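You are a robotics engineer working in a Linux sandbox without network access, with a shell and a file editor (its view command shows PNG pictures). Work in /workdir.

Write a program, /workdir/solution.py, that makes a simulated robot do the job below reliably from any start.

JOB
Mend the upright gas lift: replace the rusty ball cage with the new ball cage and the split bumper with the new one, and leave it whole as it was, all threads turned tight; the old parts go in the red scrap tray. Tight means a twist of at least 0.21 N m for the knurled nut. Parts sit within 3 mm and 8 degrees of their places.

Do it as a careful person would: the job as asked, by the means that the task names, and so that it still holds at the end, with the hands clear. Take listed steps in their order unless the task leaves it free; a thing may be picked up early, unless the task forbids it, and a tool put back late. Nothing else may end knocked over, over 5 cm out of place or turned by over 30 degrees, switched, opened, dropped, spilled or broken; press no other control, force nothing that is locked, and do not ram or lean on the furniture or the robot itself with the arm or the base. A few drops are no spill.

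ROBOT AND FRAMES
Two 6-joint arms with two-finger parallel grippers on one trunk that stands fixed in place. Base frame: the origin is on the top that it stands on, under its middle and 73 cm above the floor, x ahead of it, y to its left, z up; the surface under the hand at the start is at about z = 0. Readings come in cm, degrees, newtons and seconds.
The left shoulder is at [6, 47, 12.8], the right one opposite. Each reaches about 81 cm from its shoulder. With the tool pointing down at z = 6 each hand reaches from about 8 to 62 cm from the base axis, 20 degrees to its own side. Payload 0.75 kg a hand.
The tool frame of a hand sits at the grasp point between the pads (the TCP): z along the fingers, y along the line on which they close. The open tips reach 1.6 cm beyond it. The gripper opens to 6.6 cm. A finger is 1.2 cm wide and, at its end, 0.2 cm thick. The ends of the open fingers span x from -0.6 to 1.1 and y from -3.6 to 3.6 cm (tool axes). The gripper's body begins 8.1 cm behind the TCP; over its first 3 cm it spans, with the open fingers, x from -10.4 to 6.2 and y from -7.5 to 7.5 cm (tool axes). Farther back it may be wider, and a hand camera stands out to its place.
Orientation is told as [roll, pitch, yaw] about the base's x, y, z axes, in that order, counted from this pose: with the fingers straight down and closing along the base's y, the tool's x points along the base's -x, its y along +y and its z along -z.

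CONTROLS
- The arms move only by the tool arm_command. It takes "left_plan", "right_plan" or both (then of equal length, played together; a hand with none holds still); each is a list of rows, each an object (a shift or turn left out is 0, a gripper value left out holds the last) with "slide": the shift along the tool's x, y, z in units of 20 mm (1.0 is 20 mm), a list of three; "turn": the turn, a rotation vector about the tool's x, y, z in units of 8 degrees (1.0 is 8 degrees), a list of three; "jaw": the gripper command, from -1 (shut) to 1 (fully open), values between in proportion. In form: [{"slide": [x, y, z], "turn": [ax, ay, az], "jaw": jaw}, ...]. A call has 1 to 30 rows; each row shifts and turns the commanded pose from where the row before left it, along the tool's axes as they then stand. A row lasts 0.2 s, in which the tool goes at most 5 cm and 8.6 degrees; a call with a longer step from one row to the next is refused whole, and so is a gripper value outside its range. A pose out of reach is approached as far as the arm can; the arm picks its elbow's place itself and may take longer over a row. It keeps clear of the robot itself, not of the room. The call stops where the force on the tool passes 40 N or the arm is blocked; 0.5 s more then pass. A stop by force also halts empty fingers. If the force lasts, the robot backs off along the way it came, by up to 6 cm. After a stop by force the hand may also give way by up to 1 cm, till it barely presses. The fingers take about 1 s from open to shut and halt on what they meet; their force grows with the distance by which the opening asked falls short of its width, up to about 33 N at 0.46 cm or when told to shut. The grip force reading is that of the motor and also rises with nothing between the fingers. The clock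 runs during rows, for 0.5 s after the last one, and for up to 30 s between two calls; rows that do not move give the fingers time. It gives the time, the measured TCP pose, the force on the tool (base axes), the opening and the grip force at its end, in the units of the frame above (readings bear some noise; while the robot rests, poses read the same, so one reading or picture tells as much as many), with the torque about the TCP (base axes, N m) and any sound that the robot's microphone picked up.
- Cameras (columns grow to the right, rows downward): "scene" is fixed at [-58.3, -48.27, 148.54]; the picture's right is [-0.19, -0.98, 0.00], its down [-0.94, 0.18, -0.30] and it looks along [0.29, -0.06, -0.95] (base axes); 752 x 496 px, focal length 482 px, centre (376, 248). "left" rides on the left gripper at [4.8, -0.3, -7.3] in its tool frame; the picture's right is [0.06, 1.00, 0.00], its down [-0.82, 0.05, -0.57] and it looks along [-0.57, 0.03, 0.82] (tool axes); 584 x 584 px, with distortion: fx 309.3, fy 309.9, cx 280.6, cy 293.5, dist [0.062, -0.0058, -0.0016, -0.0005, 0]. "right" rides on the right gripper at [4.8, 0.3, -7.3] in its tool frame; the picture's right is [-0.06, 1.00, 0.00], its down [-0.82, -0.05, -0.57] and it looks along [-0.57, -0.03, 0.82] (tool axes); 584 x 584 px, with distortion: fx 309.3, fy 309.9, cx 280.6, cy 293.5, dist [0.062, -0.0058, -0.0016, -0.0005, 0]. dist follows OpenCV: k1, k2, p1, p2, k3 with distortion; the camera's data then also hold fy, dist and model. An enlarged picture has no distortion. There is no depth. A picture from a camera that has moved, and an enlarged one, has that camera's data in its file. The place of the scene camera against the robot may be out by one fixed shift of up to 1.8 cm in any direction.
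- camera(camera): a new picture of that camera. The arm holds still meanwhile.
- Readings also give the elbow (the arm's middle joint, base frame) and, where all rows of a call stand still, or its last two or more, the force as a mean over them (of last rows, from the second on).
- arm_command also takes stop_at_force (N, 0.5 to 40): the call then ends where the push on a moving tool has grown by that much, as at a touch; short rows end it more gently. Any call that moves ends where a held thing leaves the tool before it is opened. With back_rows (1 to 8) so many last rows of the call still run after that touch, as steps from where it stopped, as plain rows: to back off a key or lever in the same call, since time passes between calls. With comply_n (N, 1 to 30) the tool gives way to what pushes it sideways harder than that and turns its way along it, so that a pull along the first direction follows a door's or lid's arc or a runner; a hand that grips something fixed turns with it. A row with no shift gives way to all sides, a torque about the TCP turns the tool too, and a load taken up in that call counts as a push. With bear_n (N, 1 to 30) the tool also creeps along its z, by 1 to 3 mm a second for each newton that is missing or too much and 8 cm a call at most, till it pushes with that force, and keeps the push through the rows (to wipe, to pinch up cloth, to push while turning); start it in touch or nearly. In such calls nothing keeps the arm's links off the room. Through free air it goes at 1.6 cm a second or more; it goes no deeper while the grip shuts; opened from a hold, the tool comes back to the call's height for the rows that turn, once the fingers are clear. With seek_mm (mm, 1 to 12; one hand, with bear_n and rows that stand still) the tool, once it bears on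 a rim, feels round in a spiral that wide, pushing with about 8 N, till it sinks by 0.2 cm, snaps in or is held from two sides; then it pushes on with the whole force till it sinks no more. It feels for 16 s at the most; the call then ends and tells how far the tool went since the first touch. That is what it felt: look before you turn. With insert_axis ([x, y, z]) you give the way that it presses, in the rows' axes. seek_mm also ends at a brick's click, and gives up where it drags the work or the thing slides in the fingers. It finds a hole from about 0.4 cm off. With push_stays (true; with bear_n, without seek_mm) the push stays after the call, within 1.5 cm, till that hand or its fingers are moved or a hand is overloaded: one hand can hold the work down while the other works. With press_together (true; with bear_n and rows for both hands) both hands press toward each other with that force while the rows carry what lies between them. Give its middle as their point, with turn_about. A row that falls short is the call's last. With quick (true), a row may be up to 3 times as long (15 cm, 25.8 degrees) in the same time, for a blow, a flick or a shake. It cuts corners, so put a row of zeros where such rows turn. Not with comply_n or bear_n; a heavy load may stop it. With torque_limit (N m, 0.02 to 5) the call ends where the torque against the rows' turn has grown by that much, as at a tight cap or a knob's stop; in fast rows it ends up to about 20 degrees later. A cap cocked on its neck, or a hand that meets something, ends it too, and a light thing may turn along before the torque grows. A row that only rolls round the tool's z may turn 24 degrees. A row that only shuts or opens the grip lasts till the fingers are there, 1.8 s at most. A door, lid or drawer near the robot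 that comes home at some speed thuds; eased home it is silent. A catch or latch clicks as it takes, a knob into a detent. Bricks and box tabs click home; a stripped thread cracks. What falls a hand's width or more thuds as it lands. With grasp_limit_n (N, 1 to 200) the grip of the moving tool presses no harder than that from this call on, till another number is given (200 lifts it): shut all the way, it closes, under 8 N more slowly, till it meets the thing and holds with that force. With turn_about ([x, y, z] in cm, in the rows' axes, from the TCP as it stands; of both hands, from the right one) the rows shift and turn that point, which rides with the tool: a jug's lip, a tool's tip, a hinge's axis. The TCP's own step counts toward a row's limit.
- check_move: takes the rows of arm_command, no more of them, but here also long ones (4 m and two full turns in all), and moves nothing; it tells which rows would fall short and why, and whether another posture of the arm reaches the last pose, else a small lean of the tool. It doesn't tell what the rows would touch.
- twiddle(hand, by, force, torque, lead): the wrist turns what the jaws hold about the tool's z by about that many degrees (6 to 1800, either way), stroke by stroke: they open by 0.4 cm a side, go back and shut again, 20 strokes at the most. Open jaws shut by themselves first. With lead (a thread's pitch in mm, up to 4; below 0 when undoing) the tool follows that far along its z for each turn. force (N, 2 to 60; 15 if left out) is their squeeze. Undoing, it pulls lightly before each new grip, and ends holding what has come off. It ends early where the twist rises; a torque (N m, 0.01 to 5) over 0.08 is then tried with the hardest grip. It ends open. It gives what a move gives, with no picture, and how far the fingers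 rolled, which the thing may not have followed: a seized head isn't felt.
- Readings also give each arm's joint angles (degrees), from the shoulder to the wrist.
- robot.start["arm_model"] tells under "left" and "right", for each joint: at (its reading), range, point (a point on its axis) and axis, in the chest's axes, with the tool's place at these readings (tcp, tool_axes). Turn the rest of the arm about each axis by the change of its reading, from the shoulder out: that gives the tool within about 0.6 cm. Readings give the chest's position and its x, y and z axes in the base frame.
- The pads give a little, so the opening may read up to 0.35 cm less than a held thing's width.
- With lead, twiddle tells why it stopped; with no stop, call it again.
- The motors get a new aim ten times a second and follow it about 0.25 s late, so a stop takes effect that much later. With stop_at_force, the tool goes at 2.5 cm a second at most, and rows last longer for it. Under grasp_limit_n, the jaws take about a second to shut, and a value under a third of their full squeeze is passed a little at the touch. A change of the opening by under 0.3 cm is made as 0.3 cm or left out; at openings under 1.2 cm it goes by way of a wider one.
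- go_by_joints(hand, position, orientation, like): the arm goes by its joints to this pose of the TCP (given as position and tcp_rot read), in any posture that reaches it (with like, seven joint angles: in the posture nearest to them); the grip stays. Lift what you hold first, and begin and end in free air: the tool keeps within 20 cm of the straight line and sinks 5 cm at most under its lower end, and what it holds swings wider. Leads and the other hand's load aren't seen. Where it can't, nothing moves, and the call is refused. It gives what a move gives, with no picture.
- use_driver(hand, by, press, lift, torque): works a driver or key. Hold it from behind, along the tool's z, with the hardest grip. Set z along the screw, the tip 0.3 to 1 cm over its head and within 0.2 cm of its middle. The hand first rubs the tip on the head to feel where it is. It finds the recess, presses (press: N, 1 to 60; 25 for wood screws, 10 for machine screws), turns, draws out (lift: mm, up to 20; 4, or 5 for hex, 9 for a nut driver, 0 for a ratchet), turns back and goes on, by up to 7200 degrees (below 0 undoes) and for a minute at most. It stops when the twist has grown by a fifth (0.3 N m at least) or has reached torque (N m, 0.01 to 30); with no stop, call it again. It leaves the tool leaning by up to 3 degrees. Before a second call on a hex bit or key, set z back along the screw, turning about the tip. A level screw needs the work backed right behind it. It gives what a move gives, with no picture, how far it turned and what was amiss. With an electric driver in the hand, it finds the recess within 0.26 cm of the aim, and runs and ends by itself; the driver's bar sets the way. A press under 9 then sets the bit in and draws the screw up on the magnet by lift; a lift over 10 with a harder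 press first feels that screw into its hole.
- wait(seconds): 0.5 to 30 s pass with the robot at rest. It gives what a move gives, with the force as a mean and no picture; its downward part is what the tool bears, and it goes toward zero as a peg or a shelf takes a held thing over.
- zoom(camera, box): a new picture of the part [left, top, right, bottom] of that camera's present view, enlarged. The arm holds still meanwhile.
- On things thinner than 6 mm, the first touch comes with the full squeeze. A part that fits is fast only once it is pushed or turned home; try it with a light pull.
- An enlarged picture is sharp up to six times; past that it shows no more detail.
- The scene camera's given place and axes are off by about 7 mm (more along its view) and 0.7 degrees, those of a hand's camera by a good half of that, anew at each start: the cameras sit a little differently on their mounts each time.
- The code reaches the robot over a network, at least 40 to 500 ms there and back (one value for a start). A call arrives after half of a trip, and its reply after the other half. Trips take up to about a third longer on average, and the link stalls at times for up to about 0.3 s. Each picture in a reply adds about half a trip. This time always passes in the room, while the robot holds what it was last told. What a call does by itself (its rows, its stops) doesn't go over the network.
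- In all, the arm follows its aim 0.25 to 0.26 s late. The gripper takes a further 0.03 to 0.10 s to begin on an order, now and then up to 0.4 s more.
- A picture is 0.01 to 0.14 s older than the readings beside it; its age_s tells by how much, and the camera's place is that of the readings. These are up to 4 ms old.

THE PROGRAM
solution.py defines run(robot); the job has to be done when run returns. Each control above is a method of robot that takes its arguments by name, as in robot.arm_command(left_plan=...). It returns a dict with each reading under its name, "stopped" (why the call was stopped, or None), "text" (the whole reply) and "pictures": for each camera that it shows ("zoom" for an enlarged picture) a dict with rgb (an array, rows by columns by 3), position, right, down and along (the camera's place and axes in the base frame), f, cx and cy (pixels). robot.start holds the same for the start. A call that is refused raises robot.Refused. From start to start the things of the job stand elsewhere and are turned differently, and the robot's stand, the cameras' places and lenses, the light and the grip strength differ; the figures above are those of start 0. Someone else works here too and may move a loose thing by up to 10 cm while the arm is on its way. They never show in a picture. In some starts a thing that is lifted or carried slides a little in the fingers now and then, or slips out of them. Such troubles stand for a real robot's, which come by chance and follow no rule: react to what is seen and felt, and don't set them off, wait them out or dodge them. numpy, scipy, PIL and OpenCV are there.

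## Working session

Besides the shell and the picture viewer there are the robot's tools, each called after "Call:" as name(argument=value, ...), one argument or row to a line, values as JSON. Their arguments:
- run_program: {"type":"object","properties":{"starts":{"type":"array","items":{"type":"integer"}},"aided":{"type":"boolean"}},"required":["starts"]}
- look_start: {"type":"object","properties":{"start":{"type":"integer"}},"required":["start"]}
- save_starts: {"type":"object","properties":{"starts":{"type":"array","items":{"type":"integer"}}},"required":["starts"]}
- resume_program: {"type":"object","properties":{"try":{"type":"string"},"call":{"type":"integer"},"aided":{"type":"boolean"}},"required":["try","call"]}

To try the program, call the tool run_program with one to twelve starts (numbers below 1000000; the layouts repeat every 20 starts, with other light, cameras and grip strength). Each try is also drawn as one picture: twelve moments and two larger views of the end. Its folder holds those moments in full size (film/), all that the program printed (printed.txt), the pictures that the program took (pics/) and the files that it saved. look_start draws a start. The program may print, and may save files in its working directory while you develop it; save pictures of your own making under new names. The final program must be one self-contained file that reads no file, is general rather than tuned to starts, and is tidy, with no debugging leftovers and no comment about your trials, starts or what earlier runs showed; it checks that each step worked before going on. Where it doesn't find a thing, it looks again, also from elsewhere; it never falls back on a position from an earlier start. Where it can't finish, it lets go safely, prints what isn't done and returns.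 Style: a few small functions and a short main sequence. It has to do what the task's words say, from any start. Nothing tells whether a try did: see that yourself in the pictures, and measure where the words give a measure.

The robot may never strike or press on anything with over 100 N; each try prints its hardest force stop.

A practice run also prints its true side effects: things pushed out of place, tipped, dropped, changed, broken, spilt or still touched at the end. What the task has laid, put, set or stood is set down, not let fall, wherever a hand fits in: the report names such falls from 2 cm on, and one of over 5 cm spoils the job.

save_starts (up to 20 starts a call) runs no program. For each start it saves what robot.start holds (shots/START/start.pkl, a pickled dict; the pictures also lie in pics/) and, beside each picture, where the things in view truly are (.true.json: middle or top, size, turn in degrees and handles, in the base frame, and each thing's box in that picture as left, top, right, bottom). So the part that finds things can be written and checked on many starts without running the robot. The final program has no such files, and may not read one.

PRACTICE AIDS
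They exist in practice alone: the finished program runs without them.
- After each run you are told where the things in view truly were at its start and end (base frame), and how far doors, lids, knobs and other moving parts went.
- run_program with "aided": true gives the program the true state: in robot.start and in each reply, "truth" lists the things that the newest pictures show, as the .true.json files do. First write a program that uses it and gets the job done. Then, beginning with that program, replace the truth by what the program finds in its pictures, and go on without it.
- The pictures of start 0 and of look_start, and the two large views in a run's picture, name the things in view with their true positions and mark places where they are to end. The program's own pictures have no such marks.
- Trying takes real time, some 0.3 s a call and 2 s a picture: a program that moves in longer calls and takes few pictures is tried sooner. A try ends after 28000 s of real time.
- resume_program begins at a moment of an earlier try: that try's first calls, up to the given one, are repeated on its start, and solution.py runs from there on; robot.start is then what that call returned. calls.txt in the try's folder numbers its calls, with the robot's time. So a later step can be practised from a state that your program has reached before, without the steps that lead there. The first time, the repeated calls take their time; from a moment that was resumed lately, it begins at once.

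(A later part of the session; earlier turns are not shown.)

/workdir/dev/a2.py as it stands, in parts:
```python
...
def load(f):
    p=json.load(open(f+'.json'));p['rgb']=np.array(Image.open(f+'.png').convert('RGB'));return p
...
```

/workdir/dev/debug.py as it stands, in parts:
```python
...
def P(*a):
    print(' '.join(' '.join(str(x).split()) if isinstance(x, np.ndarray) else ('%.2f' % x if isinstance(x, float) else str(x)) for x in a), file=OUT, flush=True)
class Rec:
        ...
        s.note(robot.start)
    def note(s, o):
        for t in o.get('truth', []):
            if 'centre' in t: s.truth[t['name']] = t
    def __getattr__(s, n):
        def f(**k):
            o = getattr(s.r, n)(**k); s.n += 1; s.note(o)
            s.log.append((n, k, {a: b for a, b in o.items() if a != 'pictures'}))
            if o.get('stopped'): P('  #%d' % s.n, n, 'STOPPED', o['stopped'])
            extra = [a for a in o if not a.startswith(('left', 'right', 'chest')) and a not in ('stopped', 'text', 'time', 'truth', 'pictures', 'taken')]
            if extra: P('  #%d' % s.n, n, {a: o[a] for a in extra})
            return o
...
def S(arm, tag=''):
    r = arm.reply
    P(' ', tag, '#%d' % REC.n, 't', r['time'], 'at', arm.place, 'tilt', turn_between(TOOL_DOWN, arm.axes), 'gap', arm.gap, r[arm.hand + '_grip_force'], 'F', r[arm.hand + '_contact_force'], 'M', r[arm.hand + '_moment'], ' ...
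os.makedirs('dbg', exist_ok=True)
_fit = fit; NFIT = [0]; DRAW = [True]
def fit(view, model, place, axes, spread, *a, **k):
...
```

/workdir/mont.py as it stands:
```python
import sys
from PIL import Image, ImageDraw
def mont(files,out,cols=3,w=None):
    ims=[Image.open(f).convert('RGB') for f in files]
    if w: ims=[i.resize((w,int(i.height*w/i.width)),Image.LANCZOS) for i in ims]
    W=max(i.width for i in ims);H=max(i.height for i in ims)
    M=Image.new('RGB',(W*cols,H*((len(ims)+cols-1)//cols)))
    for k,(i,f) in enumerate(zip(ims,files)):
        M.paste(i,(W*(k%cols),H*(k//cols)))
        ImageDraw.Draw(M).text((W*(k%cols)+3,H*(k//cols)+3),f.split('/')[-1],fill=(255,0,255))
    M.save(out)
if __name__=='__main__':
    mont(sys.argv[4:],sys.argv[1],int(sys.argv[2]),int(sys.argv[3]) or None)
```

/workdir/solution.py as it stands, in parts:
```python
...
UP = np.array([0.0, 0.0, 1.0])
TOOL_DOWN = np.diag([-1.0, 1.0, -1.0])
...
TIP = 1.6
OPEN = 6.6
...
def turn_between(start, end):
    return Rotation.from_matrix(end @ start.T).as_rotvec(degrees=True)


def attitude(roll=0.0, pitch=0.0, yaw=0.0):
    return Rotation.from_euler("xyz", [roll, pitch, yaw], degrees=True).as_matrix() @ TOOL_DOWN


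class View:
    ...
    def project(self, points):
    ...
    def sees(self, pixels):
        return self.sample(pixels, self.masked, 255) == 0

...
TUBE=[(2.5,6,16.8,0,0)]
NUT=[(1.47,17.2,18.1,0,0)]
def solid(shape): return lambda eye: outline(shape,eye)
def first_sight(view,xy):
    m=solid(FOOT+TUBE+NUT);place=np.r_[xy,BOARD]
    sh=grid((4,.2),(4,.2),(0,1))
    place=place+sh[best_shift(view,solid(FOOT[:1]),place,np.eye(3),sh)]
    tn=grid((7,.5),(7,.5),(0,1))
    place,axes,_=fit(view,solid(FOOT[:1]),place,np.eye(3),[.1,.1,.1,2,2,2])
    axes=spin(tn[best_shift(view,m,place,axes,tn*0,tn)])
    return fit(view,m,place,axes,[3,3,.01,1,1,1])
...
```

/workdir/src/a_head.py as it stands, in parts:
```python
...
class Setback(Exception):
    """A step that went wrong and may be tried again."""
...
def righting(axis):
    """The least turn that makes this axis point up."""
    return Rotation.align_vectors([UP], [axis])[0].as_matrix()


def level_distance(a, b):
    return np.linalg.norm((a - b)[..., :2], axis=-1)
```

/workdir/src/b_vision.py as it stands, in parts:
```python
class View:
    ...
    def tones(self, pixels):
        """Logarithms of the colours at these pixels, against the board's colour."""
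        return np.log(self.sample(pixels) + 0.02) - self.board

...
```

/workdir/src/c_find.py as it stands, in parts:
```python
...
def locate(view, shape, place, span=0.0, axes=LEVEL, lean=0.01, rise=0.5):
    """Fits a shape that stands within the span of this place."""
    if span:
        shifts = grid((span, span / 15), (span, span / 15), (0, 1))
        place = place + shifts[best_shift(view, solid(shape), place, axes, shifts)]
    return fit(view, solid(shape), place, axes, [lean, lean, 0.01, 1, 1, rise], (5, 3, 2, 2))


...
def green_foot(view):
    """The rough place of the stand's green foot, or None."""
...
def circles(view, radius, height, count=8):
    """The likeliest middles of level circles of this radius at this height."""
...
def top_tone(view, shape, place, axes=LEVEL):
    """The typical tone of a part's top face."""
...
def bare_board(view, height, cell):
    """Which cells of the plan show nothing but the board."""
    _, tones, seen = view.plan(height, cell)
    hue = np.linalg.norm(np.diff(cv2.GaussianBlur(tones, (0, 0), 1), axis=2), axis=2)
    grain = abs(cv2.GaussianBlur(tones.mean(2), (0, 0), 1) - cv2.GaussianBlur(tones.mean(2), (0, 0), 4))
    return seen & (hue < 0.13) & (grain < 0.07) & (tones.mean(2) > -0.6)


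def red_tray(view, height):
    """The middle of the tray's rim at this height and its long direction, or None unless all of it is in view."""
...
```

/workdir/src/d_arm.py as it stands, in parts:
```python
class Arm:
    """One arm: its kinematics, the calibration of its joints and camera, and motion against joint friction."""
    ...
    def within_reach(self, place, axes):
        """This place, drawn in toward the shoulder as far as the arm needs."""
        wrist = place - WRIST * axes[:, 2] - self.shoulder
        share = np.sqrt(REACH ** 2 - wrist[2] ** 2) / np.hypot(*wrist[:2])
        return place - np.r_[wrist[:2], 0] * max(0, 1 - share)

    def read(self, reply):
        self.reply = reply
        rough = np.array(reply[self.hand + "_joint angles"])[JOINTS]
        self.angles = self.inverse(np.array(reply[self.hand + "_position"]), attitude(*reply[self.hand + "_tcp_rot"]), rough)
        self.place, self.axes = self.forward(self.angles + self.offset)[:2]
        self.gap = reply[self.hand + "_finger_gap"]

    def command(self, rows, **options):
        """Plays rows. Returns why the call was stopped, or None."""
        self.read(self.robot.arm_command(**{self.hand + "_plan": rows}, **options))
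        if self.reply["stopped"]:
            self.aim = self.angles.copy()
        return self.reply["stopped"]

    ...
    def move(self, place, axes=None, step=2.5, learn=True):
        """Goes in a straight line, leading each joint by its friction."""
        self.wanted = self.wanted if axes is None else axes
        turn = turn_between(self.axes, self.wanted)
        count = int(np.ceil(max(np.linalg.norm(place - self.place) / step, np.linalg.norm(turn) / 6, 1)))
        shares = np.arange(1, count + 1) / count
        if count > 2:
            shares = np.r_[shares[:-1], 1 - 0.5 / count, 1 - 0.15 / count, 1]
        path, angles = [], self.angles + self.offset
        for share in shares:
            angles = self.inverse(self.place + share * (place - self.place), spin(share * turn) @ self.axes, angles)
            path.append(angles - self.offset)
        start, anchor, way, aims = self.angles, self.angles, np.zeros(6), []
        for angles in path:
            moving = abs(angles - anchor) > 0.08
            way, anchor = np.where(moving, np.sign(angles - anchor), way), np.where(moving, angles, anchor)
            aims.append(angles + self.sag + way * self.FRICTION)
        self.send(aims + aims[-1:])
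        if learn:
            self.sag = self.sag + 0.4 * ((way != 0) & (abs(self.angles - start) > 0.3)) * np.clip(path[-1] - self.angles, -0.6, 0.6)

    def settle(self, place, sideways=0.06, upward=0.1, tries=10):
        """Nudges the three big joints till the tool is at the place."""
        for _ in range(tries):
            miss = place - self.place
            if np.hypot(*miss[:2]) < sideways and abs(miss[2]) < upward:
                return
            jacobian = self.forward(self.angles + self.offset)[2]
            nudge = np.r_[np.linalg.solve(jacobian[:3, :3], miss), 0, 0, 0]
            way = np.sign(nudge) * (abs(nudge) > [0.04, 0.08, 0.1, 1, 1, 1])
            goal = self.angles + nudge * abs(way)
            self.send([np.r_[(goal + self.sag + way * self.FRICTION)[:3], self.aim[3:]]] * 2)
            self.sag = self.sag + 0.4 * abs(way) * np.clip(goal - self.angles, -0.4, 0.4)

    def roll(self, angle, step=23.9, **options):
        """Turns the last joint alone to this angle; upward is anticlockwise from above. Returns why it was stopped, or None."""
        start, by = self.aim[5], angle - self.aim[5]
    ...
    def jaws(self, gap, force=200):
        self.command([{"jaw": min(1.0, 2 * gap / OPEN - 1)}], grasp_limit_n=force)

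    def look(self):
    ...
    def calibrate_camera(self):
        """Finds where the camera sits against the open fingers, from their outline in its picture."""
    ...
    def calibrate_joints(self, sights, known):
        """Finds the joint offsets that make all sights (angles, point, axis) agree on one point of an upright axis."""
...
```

View /workdir/m.png

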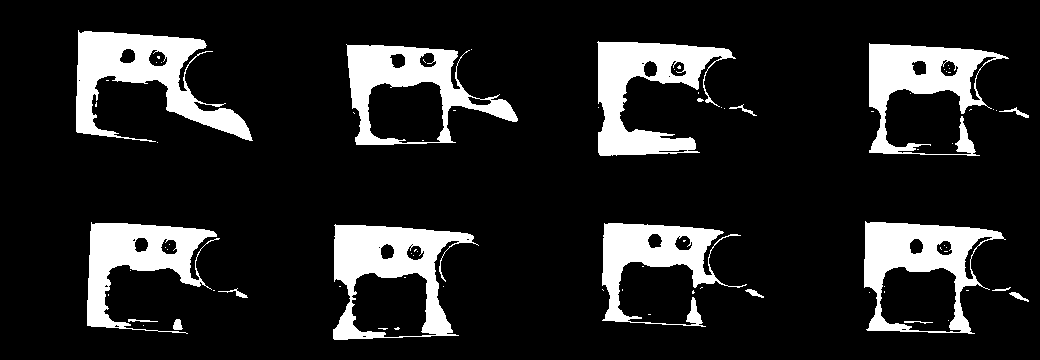

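```bash
cd /workdir && cat > src/e_bench.py <<'E'
class Part:
    """A ring-shaped part: its shape, how high the fingertips take it, its height on the stand, and its top's tone."""

    def __init__(self, name, shape, grip, seat, tone):
        self.name, self.shape, self.grip, self.seat, self.tone = name, shape, grip, seat, np.array(tone)
        self.radius, self.height = shape[0][0], shape[0][2]
        self.opening = min(OPEN, 2 * self.radius + 1.4)
        self.place = None

    def seated(self):
        return [(radius, low + self.seat, high + self.seat, *rest) for radius, low, high, *rest in self.shape]

    def shows(self, view, place):
        off = top_tone(view, self.shape, place) - self.tone
        P('   tone', self.name, off + self.tone, 'dist %.0f' % np.linalg.norm(place - view.eye))  #D
        return np.linalg.norm(np.diff(off)) < 0.45 and abs(off.mean()) < 0.7


class Bench:
    """What is known of the work place: where the stand, the tray, the loose parts and the bare board are."""

    CELL = 0.25

    def __init__(self, robot, stack, loose):
        self.arms = [Arm(robot, "left"), Arm(robot, "right")]
        self.stack, self.loose = list(stack), list(loose)
        self.stand = self.tray = self.busy = self.held = self.hold = None
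        self.bare = False

    @property
    def fitter(self):
        return self.arms[0]

    @property
    def helper(self):
        return self.arms[1]

    def shape(self):
        return STAND + [drum for part in self.stack for drum in part.seated()]

    def obstacles(self, but=None):
        """Discs (x, y, z, radius) that fill the stand and the loose parts."""
        things = [(part.place, part.shape) for part in self.loose if part is not but and part.place is not None]
        things += [] if but in self.stack else [(self.stand, self.shape())]
        return np.array([[*(place + z * UP), radius] for place, shape in things for radius, low, high, *_ in shape
                         for z in np.arange(high, low, -1.5)]).reshape(-1, 4)

    def clearance(self, place, axes, gap, discs):
        """The room between the hand in this pose and these discs."""
        x, y, z = ((discs[:, :3] - place) @ axes).T
        rise = TIP + 0.8 - z
        fingers = [0.13 + 0.39 * rise, 0.82 + 0.19 * rise, gap / 2 + 0.38 + 0.476 * rise]
        back, front, side = np.where(rise > 9.7, [[10.4], [6.2], [7.5]], fingers)
        room = np.hypot(np.maximum(0, np.maximum(-back - x, x - front)), np.maximum(0, abs(y) - side)) - discs[:, 3]
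        return room[rise > 0].min(initial=9)

    def approach(self, arm, part, place):
        """The attitude in which the arm can hold the part at this place, or None."""
        discs = self.obstacles(but=part)
        for yaw in (0, 25, -25, 50, -50, 75, -75, 100, -100):
            axes = attitude(yaw=yaw - arm.side * 20 * (abs(yaw) > 90))
            at = place + (part.grip + TIP) * UP
            if np.allclose(arm.within_reach(at + 4 * UP, axes), at + 4 * UP) and self.clearance(at, axes, part.opening, discs) > 1:
                return axes
        return None

    def use(self, arm):
        """Gives this arm the room: the other one goes aside."""
        if arm is not self.busy:
            self.rest(self.helper if arm is self.fitter else self.fitter)
            self.busy = arm

    def rest(self, arm):
        self.travel(arm, np.array([arm.shoulder[0] + 16, arm.shoulder[1] * 0.72, 27]), attitude())

    def travel(self, arm, place, axes):
        """Goes up, across and down; over the stand's height unless the low way is clear."""
        hang = max(0, self.held.grip if self.held else 0) * UP
        discs = self.obstacles(but=self.held)
        height = max(arm.place[2], place[2])
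        way = np.linspace([*arm.place[:2], height], [*place[:2], height], 25)
        if any(self.clearance(at - hang, turned, max(arm.gap, 5), discs) < 2 for at in way for turned in (arm.axes, axes)):
            height = max(height, self.stand[2] + ROD_TIP + TIP + hang[2] + 1)
        if height > arm.place[2] + 0.5:
            arm.move(arm.within_reach(np.r_[arm.place[:2], height], arm.wanted))
        if height > place[2] + 0.5:
            arm.move(arm.within_reach(np.r_[place[:2], height], axes), axes)
        arm.move(arm.within_reach(place, axes), axes)

    def views(self, arm):
        """Pictures of this arm's side of the bench from one place after another."""
        self.use(arm)
        for ahead, aside, yaw in ((-3, 17, 0), (9, 17, 0), (-12, 14, 0), (-3, 17, 80), (-3, 17, -80), (-12, 30, 0), (9, 32, 0)):
            self.travel(arm, self.stand + [ahead, arm.side * aside, 23], attitude(yaw=yaw))
            yield arm.look()

    def find_stand(self):
        """Finds the stand roughly, and gives its work to the nearer arm."""
        for yaw in (None, 60, -60):
            for arm in self.arms:
                if yaw:
                    arm.move(arm.within_reach(np.array([22, arm.side * 20, 29]), attitude()), attitude(yaw=yaw))
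                view = arm.look()
                foot = green_foot(view)
                if foot is not None:
                    self.stand, _, match = first_sight(view, self.shape(), foot)
                    if match > 0.5:
                        self.arms.sort(key=lambda arm: level_distance(arm.shoulder, self.stand))
                        return
        raise Setback("the stand is nowhere to be seen")

    def calibrate(self, arm):
        """Calibrates the camera on the fingers, then the joints on the upright stand."""
        self.use(arm)
        toward = self.stand - arm.shoulder
        axes = attitude(yaw=0 if arm is self.fitter else np.degrees(np.arctan2(toward[1], toward[0])))
        known = None if arm is self.fitter else self.stand + 12 * UP
        stand, sights, mounted = self.stand, [], False
        for back, aside, height in ((2, 0, 28), (4, 6, 24), (4, -5, 24), (1, 0, 23.5), (3, 3, 27), (0, -3, 26), (6, 0, 25)):
            arm.move(arm.within_reach(stand + axes @ [back, aside, -height], axes), axes)
            mounted = mounted or arm.calibrate_camera()
            view = arm.look()
            place, frame, match = fit(view, solid(self.shape()), stand, LEVEL, [1, 1, 0.01, 1, 1, 1], (14, 8, 5, 3, 2, 2))
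            if not sights or match < 0.7:
                place, frame, match = first_sight(view, self.shape(), stand)
            P(arm.hand, 'sight', place, turn_between(LEVEL, frame), match)  #D
            if mounted and match > 0.65:
                sights.append((arm.angles, arm.axes.T @ (place + 12 * frame[:, 2] - arm.place), arm.axes.T @ frame[:, 2]))
                stand = arm.calibrate_joints(sights, known) - 12 * UP
                around = view.project(place + np.array([[7.5 * np.cos(a), 7.5 * np.sin(a), 0] for a in np.arange(0, 6.3, 0.05)]))[None]
                arm.board = np.median((view.tones(around) + view.board)[view.sees(around)], axis=0)
            if len(sights) == 4:
                self.stand = stand if known is None else self.stand
                return
        raise Setback(f"the {arm.hand} camera doesn't show the stand and the fingers well enough")

    def missing(self):
        return [part.name for part in self.loose if part.place is None] + ["the scrap tray"] * (self.tray is None)

    def note(self, view):
        """Notes the bare board, and whatever is missing and shows in this picture."""
        self.bare = self.bare | bare_board(view, self.stand[2], self.CELL)
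        self.tray = self.tray or red_tray(view, self.stand[2] + 3)
        for part in [part for part in self.loose if part.place is None]:
            for middle in circles(view, part.radius, self.stand[2] + part.height):
                if all(level_distance(middle, other.place) > 1.8 for other in self.loose if other.place is not None):
                    place, _, match = locate(view, part.shape, middle - part.height * UP, span=0.4, rise=1.5)
                    P('   candidate', part.name, place, match)  #D
                    if match > 0.6 and abs(place[2] - self.stand[2]) < 2.5 and part.shows(view, place):
                        part.place = place
                        break

    def search(self):
        """Looks round till nothing is missing."""
        for arm in (self.helper, self.fitter) if self.busy is self.helper else (self.fitter, self.helper):
            if self.missing():
                for view in self.views(arm):
                    self.note(view)
                    if not self.missing():
                        break
        if self.missing():
            raise Setback(" and ".join(self.missing()) + " cannot be found")

    def free_spot(self, part, wish, arms):
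        """The spot of bare board nearest the wish where these arms can handle the part."""
        room = cv2.distanceTransform(self.bare.astype(np.uint8), cv2.DIST_L2, 3) * self.CELL
        cells = np.argwhere(room[::2, ::2] > part.radius + 0.8) * 2 * self.CELL + [span[0] for span in WORKSPACE]
        spots = np.c_[cells, np.full(len(cells), self.stand[2])]
        for spot in spots[np.argsort(level_distance(spots, wish))]:
            apart = all(level_distance(spot, other.place) > part.radius + other.radius + 2.5 for other in self.loose if other.place is not None)
            if apart and all(self.approach(arm, part, spot) is not None for arm in arms):
                return spot
        raise Setback("there is no free spot for " + part.name)

    def see_stand(self, view):
        """Measures the stand's place anew."""
        for span in (0, 1.5):
            place, _, match = locate(view, self.shape(), self.stand, span, lean=0.1)
            P('   stand', place, match)  #D
            if match > 0.6:
                self.stand = place
                return
        raise Setback("the stand is not where it was")

    def on_top(self, view, part):
        """Whether this part's top shows at its place on the stand."""
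        radius, _, top, _, _ = part.seated()[0]
        match = fit(view, solid([(radius, top - 0.01, top, 0, 0)]), self.stand, LEVEL, [0.01] * 3 + [0.03, 0.03, 0.01], (2, 2))[2]
        P('   on top', part.name, match)  #D
        return match > 0.65

    def see_held(self, arm, view):
        """Measures how the part lies in the fingers, and masks it in the picture."""
        part = self.held
        if abs(arm.gap - 2 * part.radius + 0.12) > 0.35:
            raise Setback(part.name + " is not in the fingers")
        place, axes, match = locate(view, part.shape, arm.place + arm.axes @ self.hold[0], 0.45, arm.axes @ self.hold[1], lean=3)
        self.hold = arm.axes.T @ (place - arm.place), arm.axes.T @ axes
        P('   held', part.name, self.hold[0], 'lean', self.hold[1][:2, 2] * 57.3, match)  #D
        if match < 0.5:
            raise Setback(part.name + " lies askew in the fingers")
        rim = np.array([[np.cos(a), np.sin(a), 0] for a in np.arange(0, 6.3, 0.2)]) * (part.radius + 0.1)
        corners = view.project(place + np.vstack([rim, rim + part.height * UP]) @ axes.T)
        cv2.fillConvexPoly(view.masked, cv2.convexHull(corners.round().astype(np.int32)), 255)

    def holding_at(self, place, axes):
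        """The tool pose, near this attitude, that puts the held part upright at this place."""
        axes = righting(axes @ self.hold[1][:, 2]) @ axes
        return place - axes @ self.hold[0], axes


E
cat > src/f_job.py <<'E'
def shut_on(bench, arm, part, place, axes):
    """Lowers the open fingers round the part at this place and shuts them."""
    target = place + (part.grip + TIP) * UP - PAD * axes[:, 0]
    arm.move(target + 0.35 * UP, axes, step=0.8)
    arm.settle(target, 0.1, 0.06, tries=6)
    arm.jaws(0)
    S(arm, 'shut ' + part.name); T(part)  #D
    if abs(arm.gap - 2 * part.radius + 0.12) > 0.35:
        raise Setback("the fingers missed " + part.name)
    bench.held, bench.hold = part, (arm.axes.T @ (place - arm.place), arm.axes.T)


def let_go(bench, arm, rise):
    """Opens the fingers and draws them up."""
    part, bench.held = bench.held, None
    arm.jaws(part.opening)
    arm.move(arm.within_reach(arm.place + rise * UP, arm.wanted), step=1.5)


def hover_over_stand(bench, height):
    """Brings the open fingers over the rod and measures the stand."""
    arm = bench.fitter
    bench.use(arm)
    bench.travel(arm, bench.stand + [PAD, 0, height + TIP], attitude())
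    view = arm.look()
    bench.see_stand(view)
    return view


def lift_off(bench, part):
    """Takes the topmost part off the rod."""
    arm = bench.fitter
    bench.use(arm)
    arm.jaws(part.opening)
    if not bench.on_top(hover_over_stand(bench, max(part.seat + part.height + 2, ROD_TIP + 0.5)), part):
        raise Setback(part.name + " is not on top of the stack")
    shut_on(bench, arm, part, bench.stand + part.seat * UP, attitude())
    bench.stack.remove(part)
    bench.loose.append(part)
    arm.move(arm.place + (ROD_TIP + 1 - part.seat) * UP, step=0.6)
    arm.move(arm.within_reach(arm.place + [0, 4.5 * arm.side, 0], arm.wanted))
    view = arm.look()
    bench.see_held(arm, view)
    bench.see_stand(view)
    if bench.stack and not bench.on_top(view, bench.stack[-1]):
        raise Setback(bench.stack[-1].name + " came off too")


def pick_up(bench, arm, part):
    """Picks up a loose part."""
    bench.use(arm)
    axes = bench.approach(arm, part, part.place)
    if axes is None:
        raise Setback(part.name + " cannot be reached")
    arm.jaws(part.opening)
    for height, span in ((4, 1.5), (1.2, 0.3)):
        over = part.place + (part.height + TIP + height) * UP - PAD * axes[:, 0]
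        bench.travel(arm, over, axes) if height > 2 else arm.move(over)
        view = arm.look()
        place, _, match = locate(view, part.shape, part.place, span)
        P('   loose', part.name, place, match)  #D
        if match < 0.6 or not part.shows(view, place):
            part.place = None
            raise Setback(part.name + " is not where it was")
        part.place = place
    shut_on(bench, arm, part, part.place - 0.1 * UP, axes)
    part.place = None
    arm.move(arm.within_reach(arm.place + 4.5 * UP, axes), step=1)
    bench.see_held(arm, arm.look())


def set_down(bench, arm, spot, axes):
    """Stands the held part on a spot."""
    part = bench.held
    target, axes = bench.holding_at(spot, axes)
    bench.travel(arm, target + 4.5 * UP, axes)
    arm.move(target + 0.8 * UP, step=1.5)
    arm.move(target - 0.1 * UP, step=0.3, learn=False)
    S(arm, 'down ' + part.name); T(part)  #D
    if arm.place[2] > target[2] + 0.6:
        raise Setback("something lies where " + part.name + " was to go")
    let_go(bench, arm, part.height - part.grip + 3)
    part.place = spot


def park(bench, arm, wish, arms):
    """Sets the held part down on the bare board, where these arms can get at it."""
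    spot = bench.free_spot(bench.held, bench.stand + np.multiply(wish, [1, bench.fitter.side, 0]), arms)
    P('spot', spot)  #D
    set_down(bench, arm, spot, bench.approach(arm, bench.held, spot))


def fetch(bench, arm, part):
    """Gets a loose part into this arm's fingers; the other arm brings it nearer if need be."""
    bench.search()
    if bench.approach(arm, part, part.place) is None:
        other = bench.helper if arm is bench.fitter else bench.fitter
        pick_up(bench, other, part)
        park(bench, other, [-9, -11, 0], bench.arms)
    pick_up(bench, arm, part)


def scrap(bench, part, end):
    """Lays a loose part in one end of the tray."""
    arm = bench.helper
    fetch(bench, arm, part)
    bench.travel(arm, bench.tray[0] + [-3, 0, 12], attitude())
    bench.tray = red_tray(arm.look(), bench.stand[2] + 3)
    P('tray', bench.tray)  #D
    if bench.tray is None:
        raise Setback("the scrap tray is not where it was")
    middle, along = bench.tray
    along = along * np.sign(along[1])
    set_down(bench, arm, middle + 2 * end * along - 2.6 * UP, attitude(yaw=-np.degrees(np.arcsin(along[0]))))
    bench.loose.remove(part)


def line_up(bench, part):
    """Brings the held part just over the rod's tip, in line with it."""
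    arm = bench.fitter
    bench.travel(arm, *bench.holding_at(bench.stand + [0, 4.5 * arm.side, ROD_TIP + 1], attitude()))
    for height in (0.6, 0.25):
        view = arm.look()
        bench.see_held(arm, view)
        bench.see_stand(view)
        target, axes = bench.holding_at(bench.stand + (ROD_TIP + height) * UP, attitude())
        arm.move(target, axes, step=1)
    arm.settle(target, 0.05, 0.15)
    S(arm, 'lined up'); T(part)  #D


def lower(bench, seat):
    """Slides the held part down the rod in short steps. False if it sticks on the way."""
    arm = bench.fitter
    for height in np.r_[np.arange(ROD_TIP - 0.35, seat + 0.25, -0.55), seat]:
        target = bench.holding_at(bench.stand + height * UP, attitude())[0]
        arm.move(target, learn=False)
        P('     lower %.2f' % height, arm.place - target, arm.reply[arm.hand + '_contact_force']); T(bench.held) if height > 15.5 and 0 else 0  #D
        if arm.place[2] > target[2] + 0.55:
            return False
    return True


def put_on(bench, part, seat):
    """Slides the held part onto the rod, down to this height."""
    arm = bench.fitter
    for _ in range(4):
        line_up(bench, part)
        if lower(bench, seat):
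            return
        arm.move(np.r_[arm.place[:2], bench.holding_at(bench.stand + (ROD_TIP + 1) * UP, attitude())[0][2]], step=0.6)
    raise Setback(part.name + " does not go onto the rod")


def fit_part(bench, part):
    """Fits a loose part and sees that it sits."""
    fetch(bench, bench.fitter, part)
    put_on(bench, part, part.seat + 0.05)
    T(part)  #D
    let_go(bench, bench.fitter, ROD_TIP + 1 - part.seat - part.grip)
    bench.loose.remove(part)
    bench.stack.append(part)
    if not bench.on_top(hover_over_stand(bench, ROD_TIP + 1), part):
        raise Setback(part.name + " does not sit in its place")


def unscrew(bench, nut):
    """Turns the nut off the rod, stroke by stroke, and lifts it."""
    arm = bench.fitter
    bench.use(arm)
    arm.jaws(nut.opening)
    hover_over_stand(bench, ROD_TIP + 2)
    for stroke in range(12):
        risen = min(THREAD, stroke * PITCH * 2 * STROKE / 360)
        place = bench.stand + (nut.seat + risen) * UP
        arm.roll(-STROKE)
        if not stroke:
            arm.move(place + (nut.grip + TIP + 0.4) * UP, step=1)
        arm.settle(place + (nut.grip + TIP) * UP, 0.12, 0.12)
        arm.jaws(0)
        arm.roll(STROKE)
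        S(arm, 'undo'); T(nut)  #D
        if risen + PITCH > THREAD:
            bench.held, bench.hold = nut, (np.array([0, 0, TIP + nut.grip]), arm.axes.T)
            arm.jaws(0, force=6)
            arm.move(arm.place + 1.6 * UP, step=0.4, learn=False)
            arm.jaws(0)
            if arm.gap > 2.5:
                bench.stack.remove(nut)
                bench.loose.append(nut)
                arm.roll(40)
                bench.see_held(arm, arm.look())
                return
            bench.held = None
        arm.jaws(nut.opening)
    raise Setback("the nut does not come off")


def screw_on(bench, nut):
    """Sets the nut on the rod and turns it tight."""
    arm = bench.fitter
    fetch(bench, arm, nut)
    put_on(bench, nut, nut.seat + THREAD - 0.1)
    S(arm, 'nut set'); T(nut)  #D
    for stroke in range(12):
        stopped = arm.roll(-STROKE, step=12, torque_limit=0.3)
        S(arm, 'do up %s' % stopped); T(nut)  #D
        if stopped:
            break
        arm.jaws(nut.opening)
        arm.roll(STROKE)
        left = max(0, THREAD - (stroke + 0.6) * PITCH * 2 * STROKE / 360)
        arm.settle(bench.stand + (nut.seat + left + nut.grip + TIP) * UP, 0.12, 0.12)
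        arm.jaws(0)
    for _ in range(4):  #D
        arm.command([{}] * 3); S(arm, 'rest'); P(arm.angles); arm.roll(arm.aim[5] - 2); S(arm, 'more'); T(nut); P(arm.angles, arm.aim[5])  #D
    let_go(bench, arm, 3)
    bench.loose.remove(nut)
    bench.stack.append(nut)
    arm.roll(40)
    if not bench.on_top(hover_over_stand(bench, ROD_TIP + 2), nut):
        raise Setback("the nut is not home")


def run(robot):
    old_bumper = Part("the split bumper", BUMPER, 0.7, 12.5, [-0.8, -0.65, -0.35])
    new_bumper = Part("the new bumper", BUMPER, 0.7, 12.5, [0, 0, -0.95])
    lower_washer = Part("the lower washer", WASHER, 0.24, 14.3, [-0.4, -0.25, 0.15])
    old_cage = Part("the rusty ball cage", CAGE, 0.24, 14.9, [-0.35, -0.85, -0.85])
    new_cage = Part("the new ball cage", CAGE, 0.2, 14.9, [0, 0.15, 0.55])
    upper_washer = Part("the upper washer", WASHER, 0.18, 15.7, [-0.4, -0.25, 0.15])
    tube = Part("the outer tube", TUBE, 7.4, 6.0, [-1.7, -1.5, -1.0])
    nut = Part("the knurled nut", NUT, 0.28, 16.8, [-0.55, -0.75, -1.6])
    bench = Bench(robot, [old_bumper, lower_washer, old_cage, upper_washer, tube, nut], [new_bumper, new_cage])
    B.append(bench)  #D
    bench.find_stand()
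    bench.calibrate(bench.helper if 0 else bench.fitter)
    bench.note(next(bench.views(bench.fitter)))
    bench.calibrate(bench.helper)
    bench.note(next(bench.views(bench.helper)))
    bench.search()
    P([(p.name, p.place) for p in bench.loose], bench.tray); cv2.imwrite('dbg/bare.png', bench.bare.astype(np.uint8) * 255)  #D
    unscrew(bench, nut)
    park(bench, bench.fitter, [2, 12, 0], [bench.fitter])
    for part in reversed(bench.stack[:]):
        lift_off(bench, part)
        if part in (old_cage, old_bumper):
            park(bench, bench.fitter, [-9, -11, 0], bench.arms)
            scrap(bench, part, 1 if part is old_cage else -1)
        else:
            park(bench, bench.fitter, [2, 27 if part is tube else 12, 0], [bench.fitter])
    for part in (new_bumper, lower_washer, new_cage, upper_washer, tube):
        fit_part(bench, part)
    screw_on(bench, nut)
    bench.rest(bench.fitter)
E
python3 - <<'E'
s=open('/workdir/src/d_arm.py').read()
s=s.replace('''        for _ in range(tries):
            miss = place - self.place
            if np.hypot(*miss[:2]) < sideways and abs(miss[2]) < upward:
                return
''','''        sag = self.sag
        for _ in range(tries):
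            miss = place - self.place
            if np.hypot(*miss[:2]) < sideways and abs(miss[2]) < upward:
                return
''').replace('''np.clip(goal - self.angles, -0.4, 0.4)
''','''np.clip(goal - self.angles, -0.4, 0.4)
        P('   unsettled', place - self.place)  #D
        self.sag = sag
''')
open('/workdir/src/d_arm.py','w').write(s)
d=open('/workdir/dev/debug.py').read()
a=d.index('def T(');b=d.index("os.makedirs")
d=d[:a]+'''B = []
TN = {'the split bumper': 'split bumper', 'the new bumper': 'new bumper', 'the rusty ball cage': 'rusty ball cage', 'the new ball cage': 'new ball cage', 'the outer tube': 'outer tube', 'the knurled nut': 'knurled nut', 'the lower washer': 'bearing washer', 'the upper washer': 'bearing washer'}
def T(part):
    if REC.now: P('      truth', [(t['centre'], t['yaw'], t['tilt']) for t in REC.now if t['name'] == TN[part.name]], 'stand', [(t['centre'], t['yaw'], t['tilt']) for t in REC.now if t['name'] == 'piston stand'])
def S(arm, tag=''):
    r = arm.reply
    P(tag, '#%d' % REC.n, 't%.0f' % r['time'], arm.hand[0], arm.place, turn_between(TOOL_DOWN, arm.axes).round(1), 'gap', arm.gap, 'F', r[arm.hand + '_contact_force'], 'Mz', r[arm.hand + '_moment'][2])
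'''+d[b:]
d=d.replace("    def note(s, o):\n","    def note(s, o):\n        s.now = [t for t in o.get('truth', []) if 'centre' in t]\n")
d=d.replace("            if extra: P(","            if extra and n != 'zoom': P(")
open('/workdir/src/z_debug.py','w').write(d)
E
cat > build.sh <<'E'
#!/bin/bash
cd /workdir
if [ "$1" = final ]; then cat src/[a-f]_*.py | grep -v '#D$' > solution.py; else cat src/[a-f]_*.py src/z_debug.py > solution.py; fi
python3 -m py_compile solution.py && wc -l solution.py
E
chmod +x build.sh; ./build.sh
```

```text
982 solution.py
```

Call:
run_program(
  starts=[8],
  aided=true,
)

```text
start 8: the program crashed; ended at 425 s after 209 calls; force stops 0; side effects: none; picture: runs/011_start8/film.png
truly, at the start (base frame, cm): new bumper middle [26.5, -6.0, 2.9], turned -90.0 degrees; new ball cage middle [26.5, 1.0, 2.4], turned -90.0 degrees; outer tube middle [30.5, 14.0, 12.6], turned -90.0 degrees; knurled nut middle [30.5, 14.0, 18.6], turned -90.0 degrees; red scrap tray top [38.5, -5.0, 1.6], turned -90.0 degrees; piston stand middle [30.5, 14.0, 10.3], turned -90.0 degrees; red scrap tray middle [38.5, -5.0, 2.7], turned -90.0 degrees; repair kit board middle [33.5, 14.0, 1.4], turned -90.0 degrees; gas lift leaflet middle [60.4, 13.0, 13.3], turned -88.0 degrees
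truly, at the end (base frame, cm): new bumper middle [26.5, -6.0, 2.9], turned -90.0 degrees; bearing washer middle [36.1, 29.8, 1.5], turned -65.0 degrees; new ball cage middle [26.5, 1.0, 2.4], turned -90.0 degrees; bearing washer middle [29.1, 29.8, 1.5], turned -115.0 degrees; outer tube middle [31.5, 40.7, 6.6], turned -95.0 degrees; knurled nut middle [32.7, 25.9, 1.9], turned -69.0 degrees; rusty ball cage middle [37.4, -3.6, 2.0], turned -90.0 degrees; split bumper middle [21.4, 10.3, 2.1], turned -121.0 degrees; red scrap tray top [38.4, -5.8, 1.6], turned -90.0 degrees; piston stand middle [30.5, 14.0, 10.3], turned -90.0 degrees; repair kit board middle [33.5, 14.0, 1.4], turned -90.0 degrees; red scrap tray middle [38.4, -5.8, 2.7], turned -90.0 degrees; gas lift leaflet middle [60.4, 13.0, 13.3], turned -88.0 degrees
Traceback (most recent call last):
  File "solution.py", line 980, in run
    try: _run(REC)
         ~~~~^^^^^
  File "solution.py", line 922, in run
    scrap(bench, part, 1 if part is old_cage else -1)
    ~~~~~^^^^^^^^^^^^^^^^^^^^^^^^^^^^^^^^^^^^^^^^^^^^
  File "solution.py", line 779, in scrap
    fetch(bench, arm, part)
    ~~~~~^^^^^^^^^^^^^^^^^^
  File "solution.py", line 773, in fetch
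    pick_up(bench, arm, part)
    ~~~~~~~^^^^^^^^^^^^^^^^^^
  File "solution.py", line 737, in pick_up
    raise Setback(part.name + " is not where it was")
<run_path>.Setback: the split bumper is not where it was
```

```bash
cd /workdir && wc -l src/* && grep -v "^undo\|^  File\|^    [a-z~]" runs/011_start8/out.txt | cut -c1-200 | awk '/truth/{printf "%s\n",substr($0,1,110);next}{print}' | head -150
```

```text
   60 src/a_head.py
  164 src/b_vision.py
   75 src/c_find.py
  163 src/d_arm.py
  211 src/e_bench.py
  255 src/f_job.py
   54 src/z_debug.py
  982 total
left mount 1.00 [ 4.75 0.2 -7.05]
left sight [31.61 14.61 1.01] [ 1.33 -1.51 0. ] 0.73
left cal [ 0. -0.01 -0.01 2.07 -0.19 -0. 30.33 13.48 12.98] res 0.02
left sight [30.2 13.48 0.95] [0.03 0.03 0. ] 0.89
left cal [-0. 0.04 -0.13 2.06 -0.16 1.03 30.36 13.5 13. ] res 0.12
left sight [30.28 13.52 0.99] [-0.23 0.09 -0. ] 0.88
left cal [-0. 0.05 -0.14 2. -0.12 0.75 30.35 13.54 12.99] res 1.08
left sight [30.33 13.54 1.03] [ 0.01 -0.09 0. ] 0.75
left cal [-0. 0.09 -0.16 2.02 -0.13 0.72 30.34 13.52 12.98] res 1.08
   candidate the new bumper [26.76 32.78 -0.22] 0.58
   candidate the new bumper [26.62 26.59 -0.68] 0.58
   candidate the new bumper [38.88 32.6 -0.45] 0.62
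   tone the new bumper [-0.19 -0.25 -0.29] dist 36
   candidate the new bumper [38.96 26.58 -0.98] 0.54
   candidate the new bumper [61.1 20.29 0.76] 0.50
   candidate the new bumper [49.86 21.66 2.4 ] 0.50
   candidate the new bumper [50.99 23.22 0.98] 0.55
   candidate the new bumper [54.7 21.24 0.83] 0.31
   candidate the new ball cage [26.82 32.84 -0.14] 0.63
   tone the new ball cage [-0.22 -0.3 -0.33] dist 32
   candidate the new ball cage [26.77 26.41 -0.79] 0.64
   tone the new ball cage [-0.26 -0.32 -0.36] dist 33
   candidate the new ball cage [39.64 26.43 -1.06] 0.58
   candidate the new ball cage [39.38 32.69 -0.21] 0.61
   tone the new ball cage [-0.18 -0.23 -0.28] dist 36
   candidate the new ball cage [52.36 20.76 1.13] 0.42
   candidate the new ball cage [52.3 22.89 0.79] 0.51
   candidate the new ball cage [55.88 21.4 0.95] 0.43
   candidate the new ball cage [62.41 19.97 0.93] 0.51
right mount 1.00 [ 5.76 0.41 -7.79]
right sight [28.04 14.59 1.3 ] [0.63 2.59 0. ] 0.77
right cal [ 0.08 -0.11 0.45 -2.89 -0.57 -0.1 30.42 13.9 13.19] res 1.94
right sight [30.68 14.22 1.31] [0.05 0.16 0. ] 0.78
right cal [ 1.01 -0. 0.45 -2.96 -0.6 3.01 30.47 13.99 13.16] res 2.35
right sight [30.43 13.87 1.15] [-0.16 -0.12 0. ] 0.74
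right cal [ 1.05 0. 0.42 -2.89 -0.58 3.43 30.47 13.95 13.17] res 2.15
right sight [30.47 13.93 1.2 ] [-0.05 0.06 0. ] 0.76
right cal [ 1.07 0.01 0.42 -2.9 -0.61 3.43 30.47 13.96 13.18] res 2.23
   candidate the new bumper [26.54 -6.24 1.84] 0.93
   tone the new bumper [ 0.14 0.12 -0.56] dist 30
   candidate the new ball cage [57.36 3.09 0.55] 0.59
   candidate the new ball cage [26.44 0.76 2.18] 1.00
   tone the new ball cage [0.05 0.15 0.39] dist 30
[('the new bumper', array([26.54, -6.24,  1.84])), ('the new ball cage', array([26.44,  0.76,  2.18]))] (array([38.1 , -5.1 ,  3.98]), array([0., 1., 0.]))
   stand [30.29 13.54 1.03] 0.74
      truth [([30.5, 14.0, 18.7], -135.0, 0)] stand [([30.5, 14.0, 10.3], -90.0, 0)]
      truth [([30.5, 14.0, 18.9], -166.0, 0)] stand [([30.5, 14.0, 10.3], -90.0, 0)]
      truth [([30.5, 14.0, 19.0], 167.0, 0)] stand [([30.5, 14.0, 10.3], -90.0, 0)]
      truth [([30.5, 14.0, 19.1], 136.0, 0)] stand [([30.5, 14.0, 10.3], -90.0, 0)]
      truth [([30.5, 14.0, 19.2], 103.0, 0)] stand [([30.5, 14.0, 10.3], -90.0, 0)]
      truth [([30.5, 14.0, 19.3], 71.0, 0)] stand [([30.5, 14.0, 10.3], -90.0, 0)]
      truth [([30.5, 14.0, 19.4], 42.0, 1)] stand [([30.5, 14.0, 10.3], -90.0, 0)]
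   held the knurled nut [ 0.06 -0.01 1.8 ] lean [-2.16 0.62] 0.74
spot [32.5 25.5 1.03]
down the knurled nut #79 t164 l [32.47 25.51 2.98] [ 0.4 -2.5 0.1] gap 2.70 F [0.4, -0.2, 7.6] Mz 0.14
      truth [([32.7, 25.9, 1.9], -69.0, 2)] stand [([30.5, 14.0, 10.3], -90.0, 0)]
   stand [30.3 13.52 1.03] 0.89
   on top the outer tube 1.00
   unsettled [ 0.03 -0.01 0.01]
shut the outer tube #93 t188 l [30.52 13.56 16.02] [ 0.3 0.4 -0.2] gap 4.95 F [3.2, -6.3, -0.1] Mz 0.05
      truth [([30.5, 14.0, 12.6], -90.0, 0)] stand [([30.5, 14.0, 10.3], -90.0, 0)]
   held the outer tube [ 0.22 -0.03 8.95] lean [0.45 0.14] 0.95
   stand [30.39 13.51 0.96] 0.81
   on top the upper washer 0.76
spot [31.5 40.5 0.96]
down the outer tube #101 t208 l [31.82 40.27 10.27] [-0.3 0.1 0. ] gap 4.92 F [-1.0, -2.3, 15.5] Mz 0.14
      truth [([31.5, 40.7, 6.6], -95.0, 1)] stand [([30.5, 14.0, 10.3], -90.0, 0)]
   stand [30.31 13.56 0.97] 0.85
   on top the upper washer 0.85
shut the upper washer #113 t229 l [30.58 13.51 18.45] [ 0.4 0.4 -0.1] gap 2.48 F [4.1, -3.8, 0.5] Mz -0.03
      truth [([30.5, 14.0, 15.8], -90.0, 0), ([30.5, 14.0, 17.2], -90.0, 1)] stand [([30.5, 14.0, 10.3], -90.0
   held the upper washer [ 0.31 -0. 1.66] lean [ 0.23 -0.11] 0.97
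   stand [30.3 13.53 0.97] 0.82
   on top the rusty ball cage 0.81
spot [29. 29.5 0.97]
down the upper washer #120 t244 l [29.25 29.33 2.78] [ -0.2 -0.1 -24.6] gap 2.48 F [-4.7, 2.3, 10.9] Mz 0.00
      truth [([30.5, 14.0, 15.8], -90.0, 0), ([29.1, 29.8, 1.5], -115.0, 0)] stand [([30.5, 14.0, 10.3], -90.0
   stand [30.32 13.54 0.98] 0.80
   on top the rusty ball cage 0.66
shut the rusty ball cage #133 t266 l [30.62 13.53 17.93] [-0.1 -0. -0.2] gap 2.48 F [2.4, -4.5, 0.4] Mz 0.05
      truth [([30.5, 14.0, 16.6], -90.0, 0)] stand [([30.5, 14.0, 10.3], -90.0, 0)]
   held the rusty ball cage [ 0.29 -0. 2.01] lean [ 1.44 -0.4 ] 0.82
   stand [30.31 13.51 0.96] 0.78
   on top the lower washer 0.88
spot [23. 5. 0.96]
down the rusty ball cage #140 t281 l [23.57 4.86 3.01] [ -0. 1.1 -25. ] gap 2.48 F [4.0, -5.2, 9.5] Mz -0.06
      truth [([23.6, 5.3, 1.6], -115.0, 0)] stand [([30.5, 14.0, 10.3], -90.0, 0)]
   loose the rusty ball cage [23.47 5.1 1.16] 0.94
   tone the rusty ball cage [-0.33 -0.65 -0.66] dist 15
   loose the rusty ball cage [23.43 5.1 1.15] 0.97
   tone the rusty ball cage [-0.42 -0.73 -0.74] dist 12
shut the rusty ball cage #153 t308 r [23.72 5.12 2.88] [ -0.2 0. -25.1] gap 2.48 F [-2.9, -9.6, 1.5] Mz 0.04
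      truth [([23.6, 5.4, 1.6], -115.0, 0)] stand [([30.5, 14.0, 10.3], -90.0, 0)]
   held the rusty ball cage [ 0.18 -0.02 1.77] lean [1.01 0.4 ] 0.85
tray (array([37.4 , -5.2 ,  3.96]), array([0., 1., 0.]))
down the rusty ball cage #162 t326 r [37.56 -3.04 3.22] [0.7 1. 0. ] gap 2.48 F [5.5, 6.9, 6.9] Mz -0.05
      truth [([37.4, -2.9, 2.0], -90.0, 1)] stand [([30.5, 14.0, 10.3], -90.0, 0)]
   stand [30.29 13.56 1.01] 0.79
   on top the lower washer 0.84
shut the lower washer #174 t351 l [30.61 13.5 17.15] [0.2 0.1 0.2] gap 2.48 F [0.5, -2.1, 3.3] Mz -0.14
      truth [([30.5, 13.9, 15.8], -90.0, 0), ([29.1, 29.8, 1.5], -115.0, 0)] stand [([30.5, 14.0, 10.3], -90.0
   held the lower washer [ 0.35 -0. 1.75] lean [-0.15 0.04] 0.94
   stand [30.34 13.52 0.99] 0.82
   on top the split bumper 0.71
spot [36. 29.5 0.99]
down the lower washer #181 t366 l [36.26 29.57 2.91] [-0.1 0. 25.3] gap 2.48 F [1.1, -0.7, 8.0] Mz 0.03
      truth [([36.1, 29.9, 1.5], -65.0, 0), ([29.1, 29.8, 1.5], -115.0, 0)] stand [([30.5, 14.0, 10.3], -90.0,
   stand [30.32 13.52 0.96] 0.76
   on top the split bumper 0.69
shut the split bumper #192 t386 l [30.7 13.51 15.74] [0.3 0.5 0.6] gap 2.38 F [-5.4, 6.1, -0.3] Mz -0.05
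      truth [([30.6, 13.9, 14.6], -92.0, 0)] stand [([30.5, 14.0, 10.3], -90.0, 0)]
   held the split bumper [ 0.38 -0.01 2.15] lean [0.25 0.35] 0.93
   stand [30.34 13.53 0.92] 0.79
spot [23. 4.5 0.92]
down the split bumper #199 t402 l [23.38 4.32 3.3 ] [ 0.4 -0.1 -25.3] gap 2.38 F [-0.2, -1.6, 8.6] Mz 0.04
      truth [([23.4, 4.8, 2.1], -118.0, 0)] stand [([30.5, 14.0, 10.3], -90.0, 0)]
   loose the split bumper [23.3 4.58 1.18] 0.96
   tone the split bumper [-0.4 -0.31 -0.09] dist 16
   loose the split bumper [23.65 4.76 1.25] 0.07
Traceback (most recent call last):
<run_path>.Setback: the split bumper is not where it was
```

```bash
cd /workdir && cat > dev/tl.py <<'E'
import sys,pickle,numpy as np
log=pickle.load(open(sys.argv[1]+'/log.pkl','rb'));names=sys.argv[2:];last={}
for i,(n,k,o) in enumerate(log):
    for t in o.get('truth',[]):
        if 'centre' in t and any(x in t['name'] for x in names):
            c=np.array(t['centre'])
            if t['name'] not in last or abs(c-last[t['name']]).max()>.25:
                print(i,n,t['name'],c,t['yaw'],t['tilt'],'L',o.get('left_position'),'R',o.get('right_position'),o.get('time'));last[t['name']]=c
E
python3 dev/tl.py runs/011_start8 tray split; tail -5 runs/011_start8/calls.txt; ls runs/011_start8/dbg | tr '\n' ' '; R=runs/011_start8/dbg; python3 mont.py m.png 4 400 $R/bare.png $R/014.jpg $R/021.jpg $R/0{76,97}.jpg $R/20[5-9].jpg $R/12[5-9].jpg $R/18[6-9].jpg 2>&1 | tail -1
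```

```text
0 start red scrap tray [38.5 -5.   2.7] -90.0 0 L [33.67, 24.84, 26.91] R [28.37, -4.46, 26.73] 0.0
96 camera split bumper [30.5 14.  14.6] -90.0 0 L None R None None
163 arm_command red scrap tray [38.5 -5.6  2.7] -90.0 0 L [22.29, 34.71, 27.1] R [37.62, -2.99, 3.47] 327.1
193 arm_command split bumper [30.4 14.  21.4] -92.0 0 L [31.13, 14.03, 22.49] R [21.27, -33.83, 27.45] 390.1
194 arm_command split bumper [30.5 18.5 21.2] -92.0 1 L [31.2, 18.64, 22.27] R [21.27, -33.83, 27.45] 391.7
196 arm_command split bumper [23.3  4.8 21.1] -117.0 0 L [23.92, 4.59, 22.3] R [21.27, -33.84, 27.45] 395.3
197 arm_command split bumper [23.5  4.9  6.5] -117.0 0 L [24.09, 4.83, 7.64] R [21.27, -33.84, 27.45] 398.1
198 arm_command split bumper [23.4  4.8  2.7] -117.0 1 L [23.97, 4.65, 3.9] R [21.27, -33.84, 27.45] 400.2
199 arm_command split bumper [23.4  4.8  2.1] -118.0 0 L [23.92, 4.67, 3.31] R [21.27, -33.84, 27.45] 402.5
208 arm_command split bumper [21.4 10.3  2.1] -121.0 0 L [21.97, 34.52, 27.08] R [23.52, 4.48, 6.12] 424.4
205 418.8 s arm_command
206 422.2 s arm_command
207 422.6 s camera
208 424.4 s arm_command
209 424.8 s camera
001.jpg 004.jpg 005.jpg 007.jpg 009.jpg 011.jpg 013.jpg 017.jpg 018.jpg 020.jpg 022.jpg 024.jpg 027.jpg 033.jpg 075.jpg 085.jpg 096.jpg 107.jpg 116.jpg 126.jpg 136.jpg 148.jpg 150.jpg 155.jpg 170.jpg 177.jpg 187.jpg 195.jpg 207.jpg 209.jpg bare.png FileNotFoundError: [Errno 2] No such file or directory: 'runs/011_start8/dbg/014.jpg'
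```

```bash
cd /workdir && R=runs/011_start8/dbg; python3 mont.py m.png 4 400 $R/bare.png $R/013.jpg $R/027.jpg $R/075.jpg $R/096.jpg $R/126.jpg $R/155.jpg $R/187.jpg $R/150.jpg $R/195.jpg $R/207.jpg $R/209.jpg; python3 - <<'E'
import pickle
log=pickle.load(open('runs/011_start8/log.pkl','rb'))
for i in (162,163,164): print({k:v for k,v in log[i][2].items() if k.startswith('right') and 'joint' not in k and 'elbow' not in k},[t for t in log[i][2]['truth'] if 'tray' in t['name'] and 'centre' in t][0]['centre'])
E
```

```text
{'right_position': [37.59, -3.04, 3.49], 'right_tcp_rot': [2.4, 3.3, 1.8], 'right_contact_force': [5.5, 6.9, 6.9], 'right_moment': [-0.22, 0.01, -0.05], 'right_finger_gap': 2.48, 'right_grip_force': 33.6} [38.5, -5.0, 2.7]
{'right_position': [37.62, -2.99, 3.47], 'right_tcp_rot': [2.6, 3.2, 1.8], 'right_contact_force': [3.0, 4.3, 5.4], 'right_mean force': [3.36, 5.6, 5.84], 'right_moment': [-0.2, -0.03, -0.02], 'right_finger_gap': 3.95, 'right_grip_force': 0.1} [38.5, -5.6, 2.7]
{'right_position': [37.56, -3.09, 6.49], 'right_tcp_rot': [2.0, 3.6, 1.3], 'right_contact_force': [0.4, -0.1, -5.0], 'right_moment': [0.05, -0.11, -0.09], 'right_finger_gap': 3.98, 'right_grip_force': 0.0} [38.4, -5.8, 2.7]
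```

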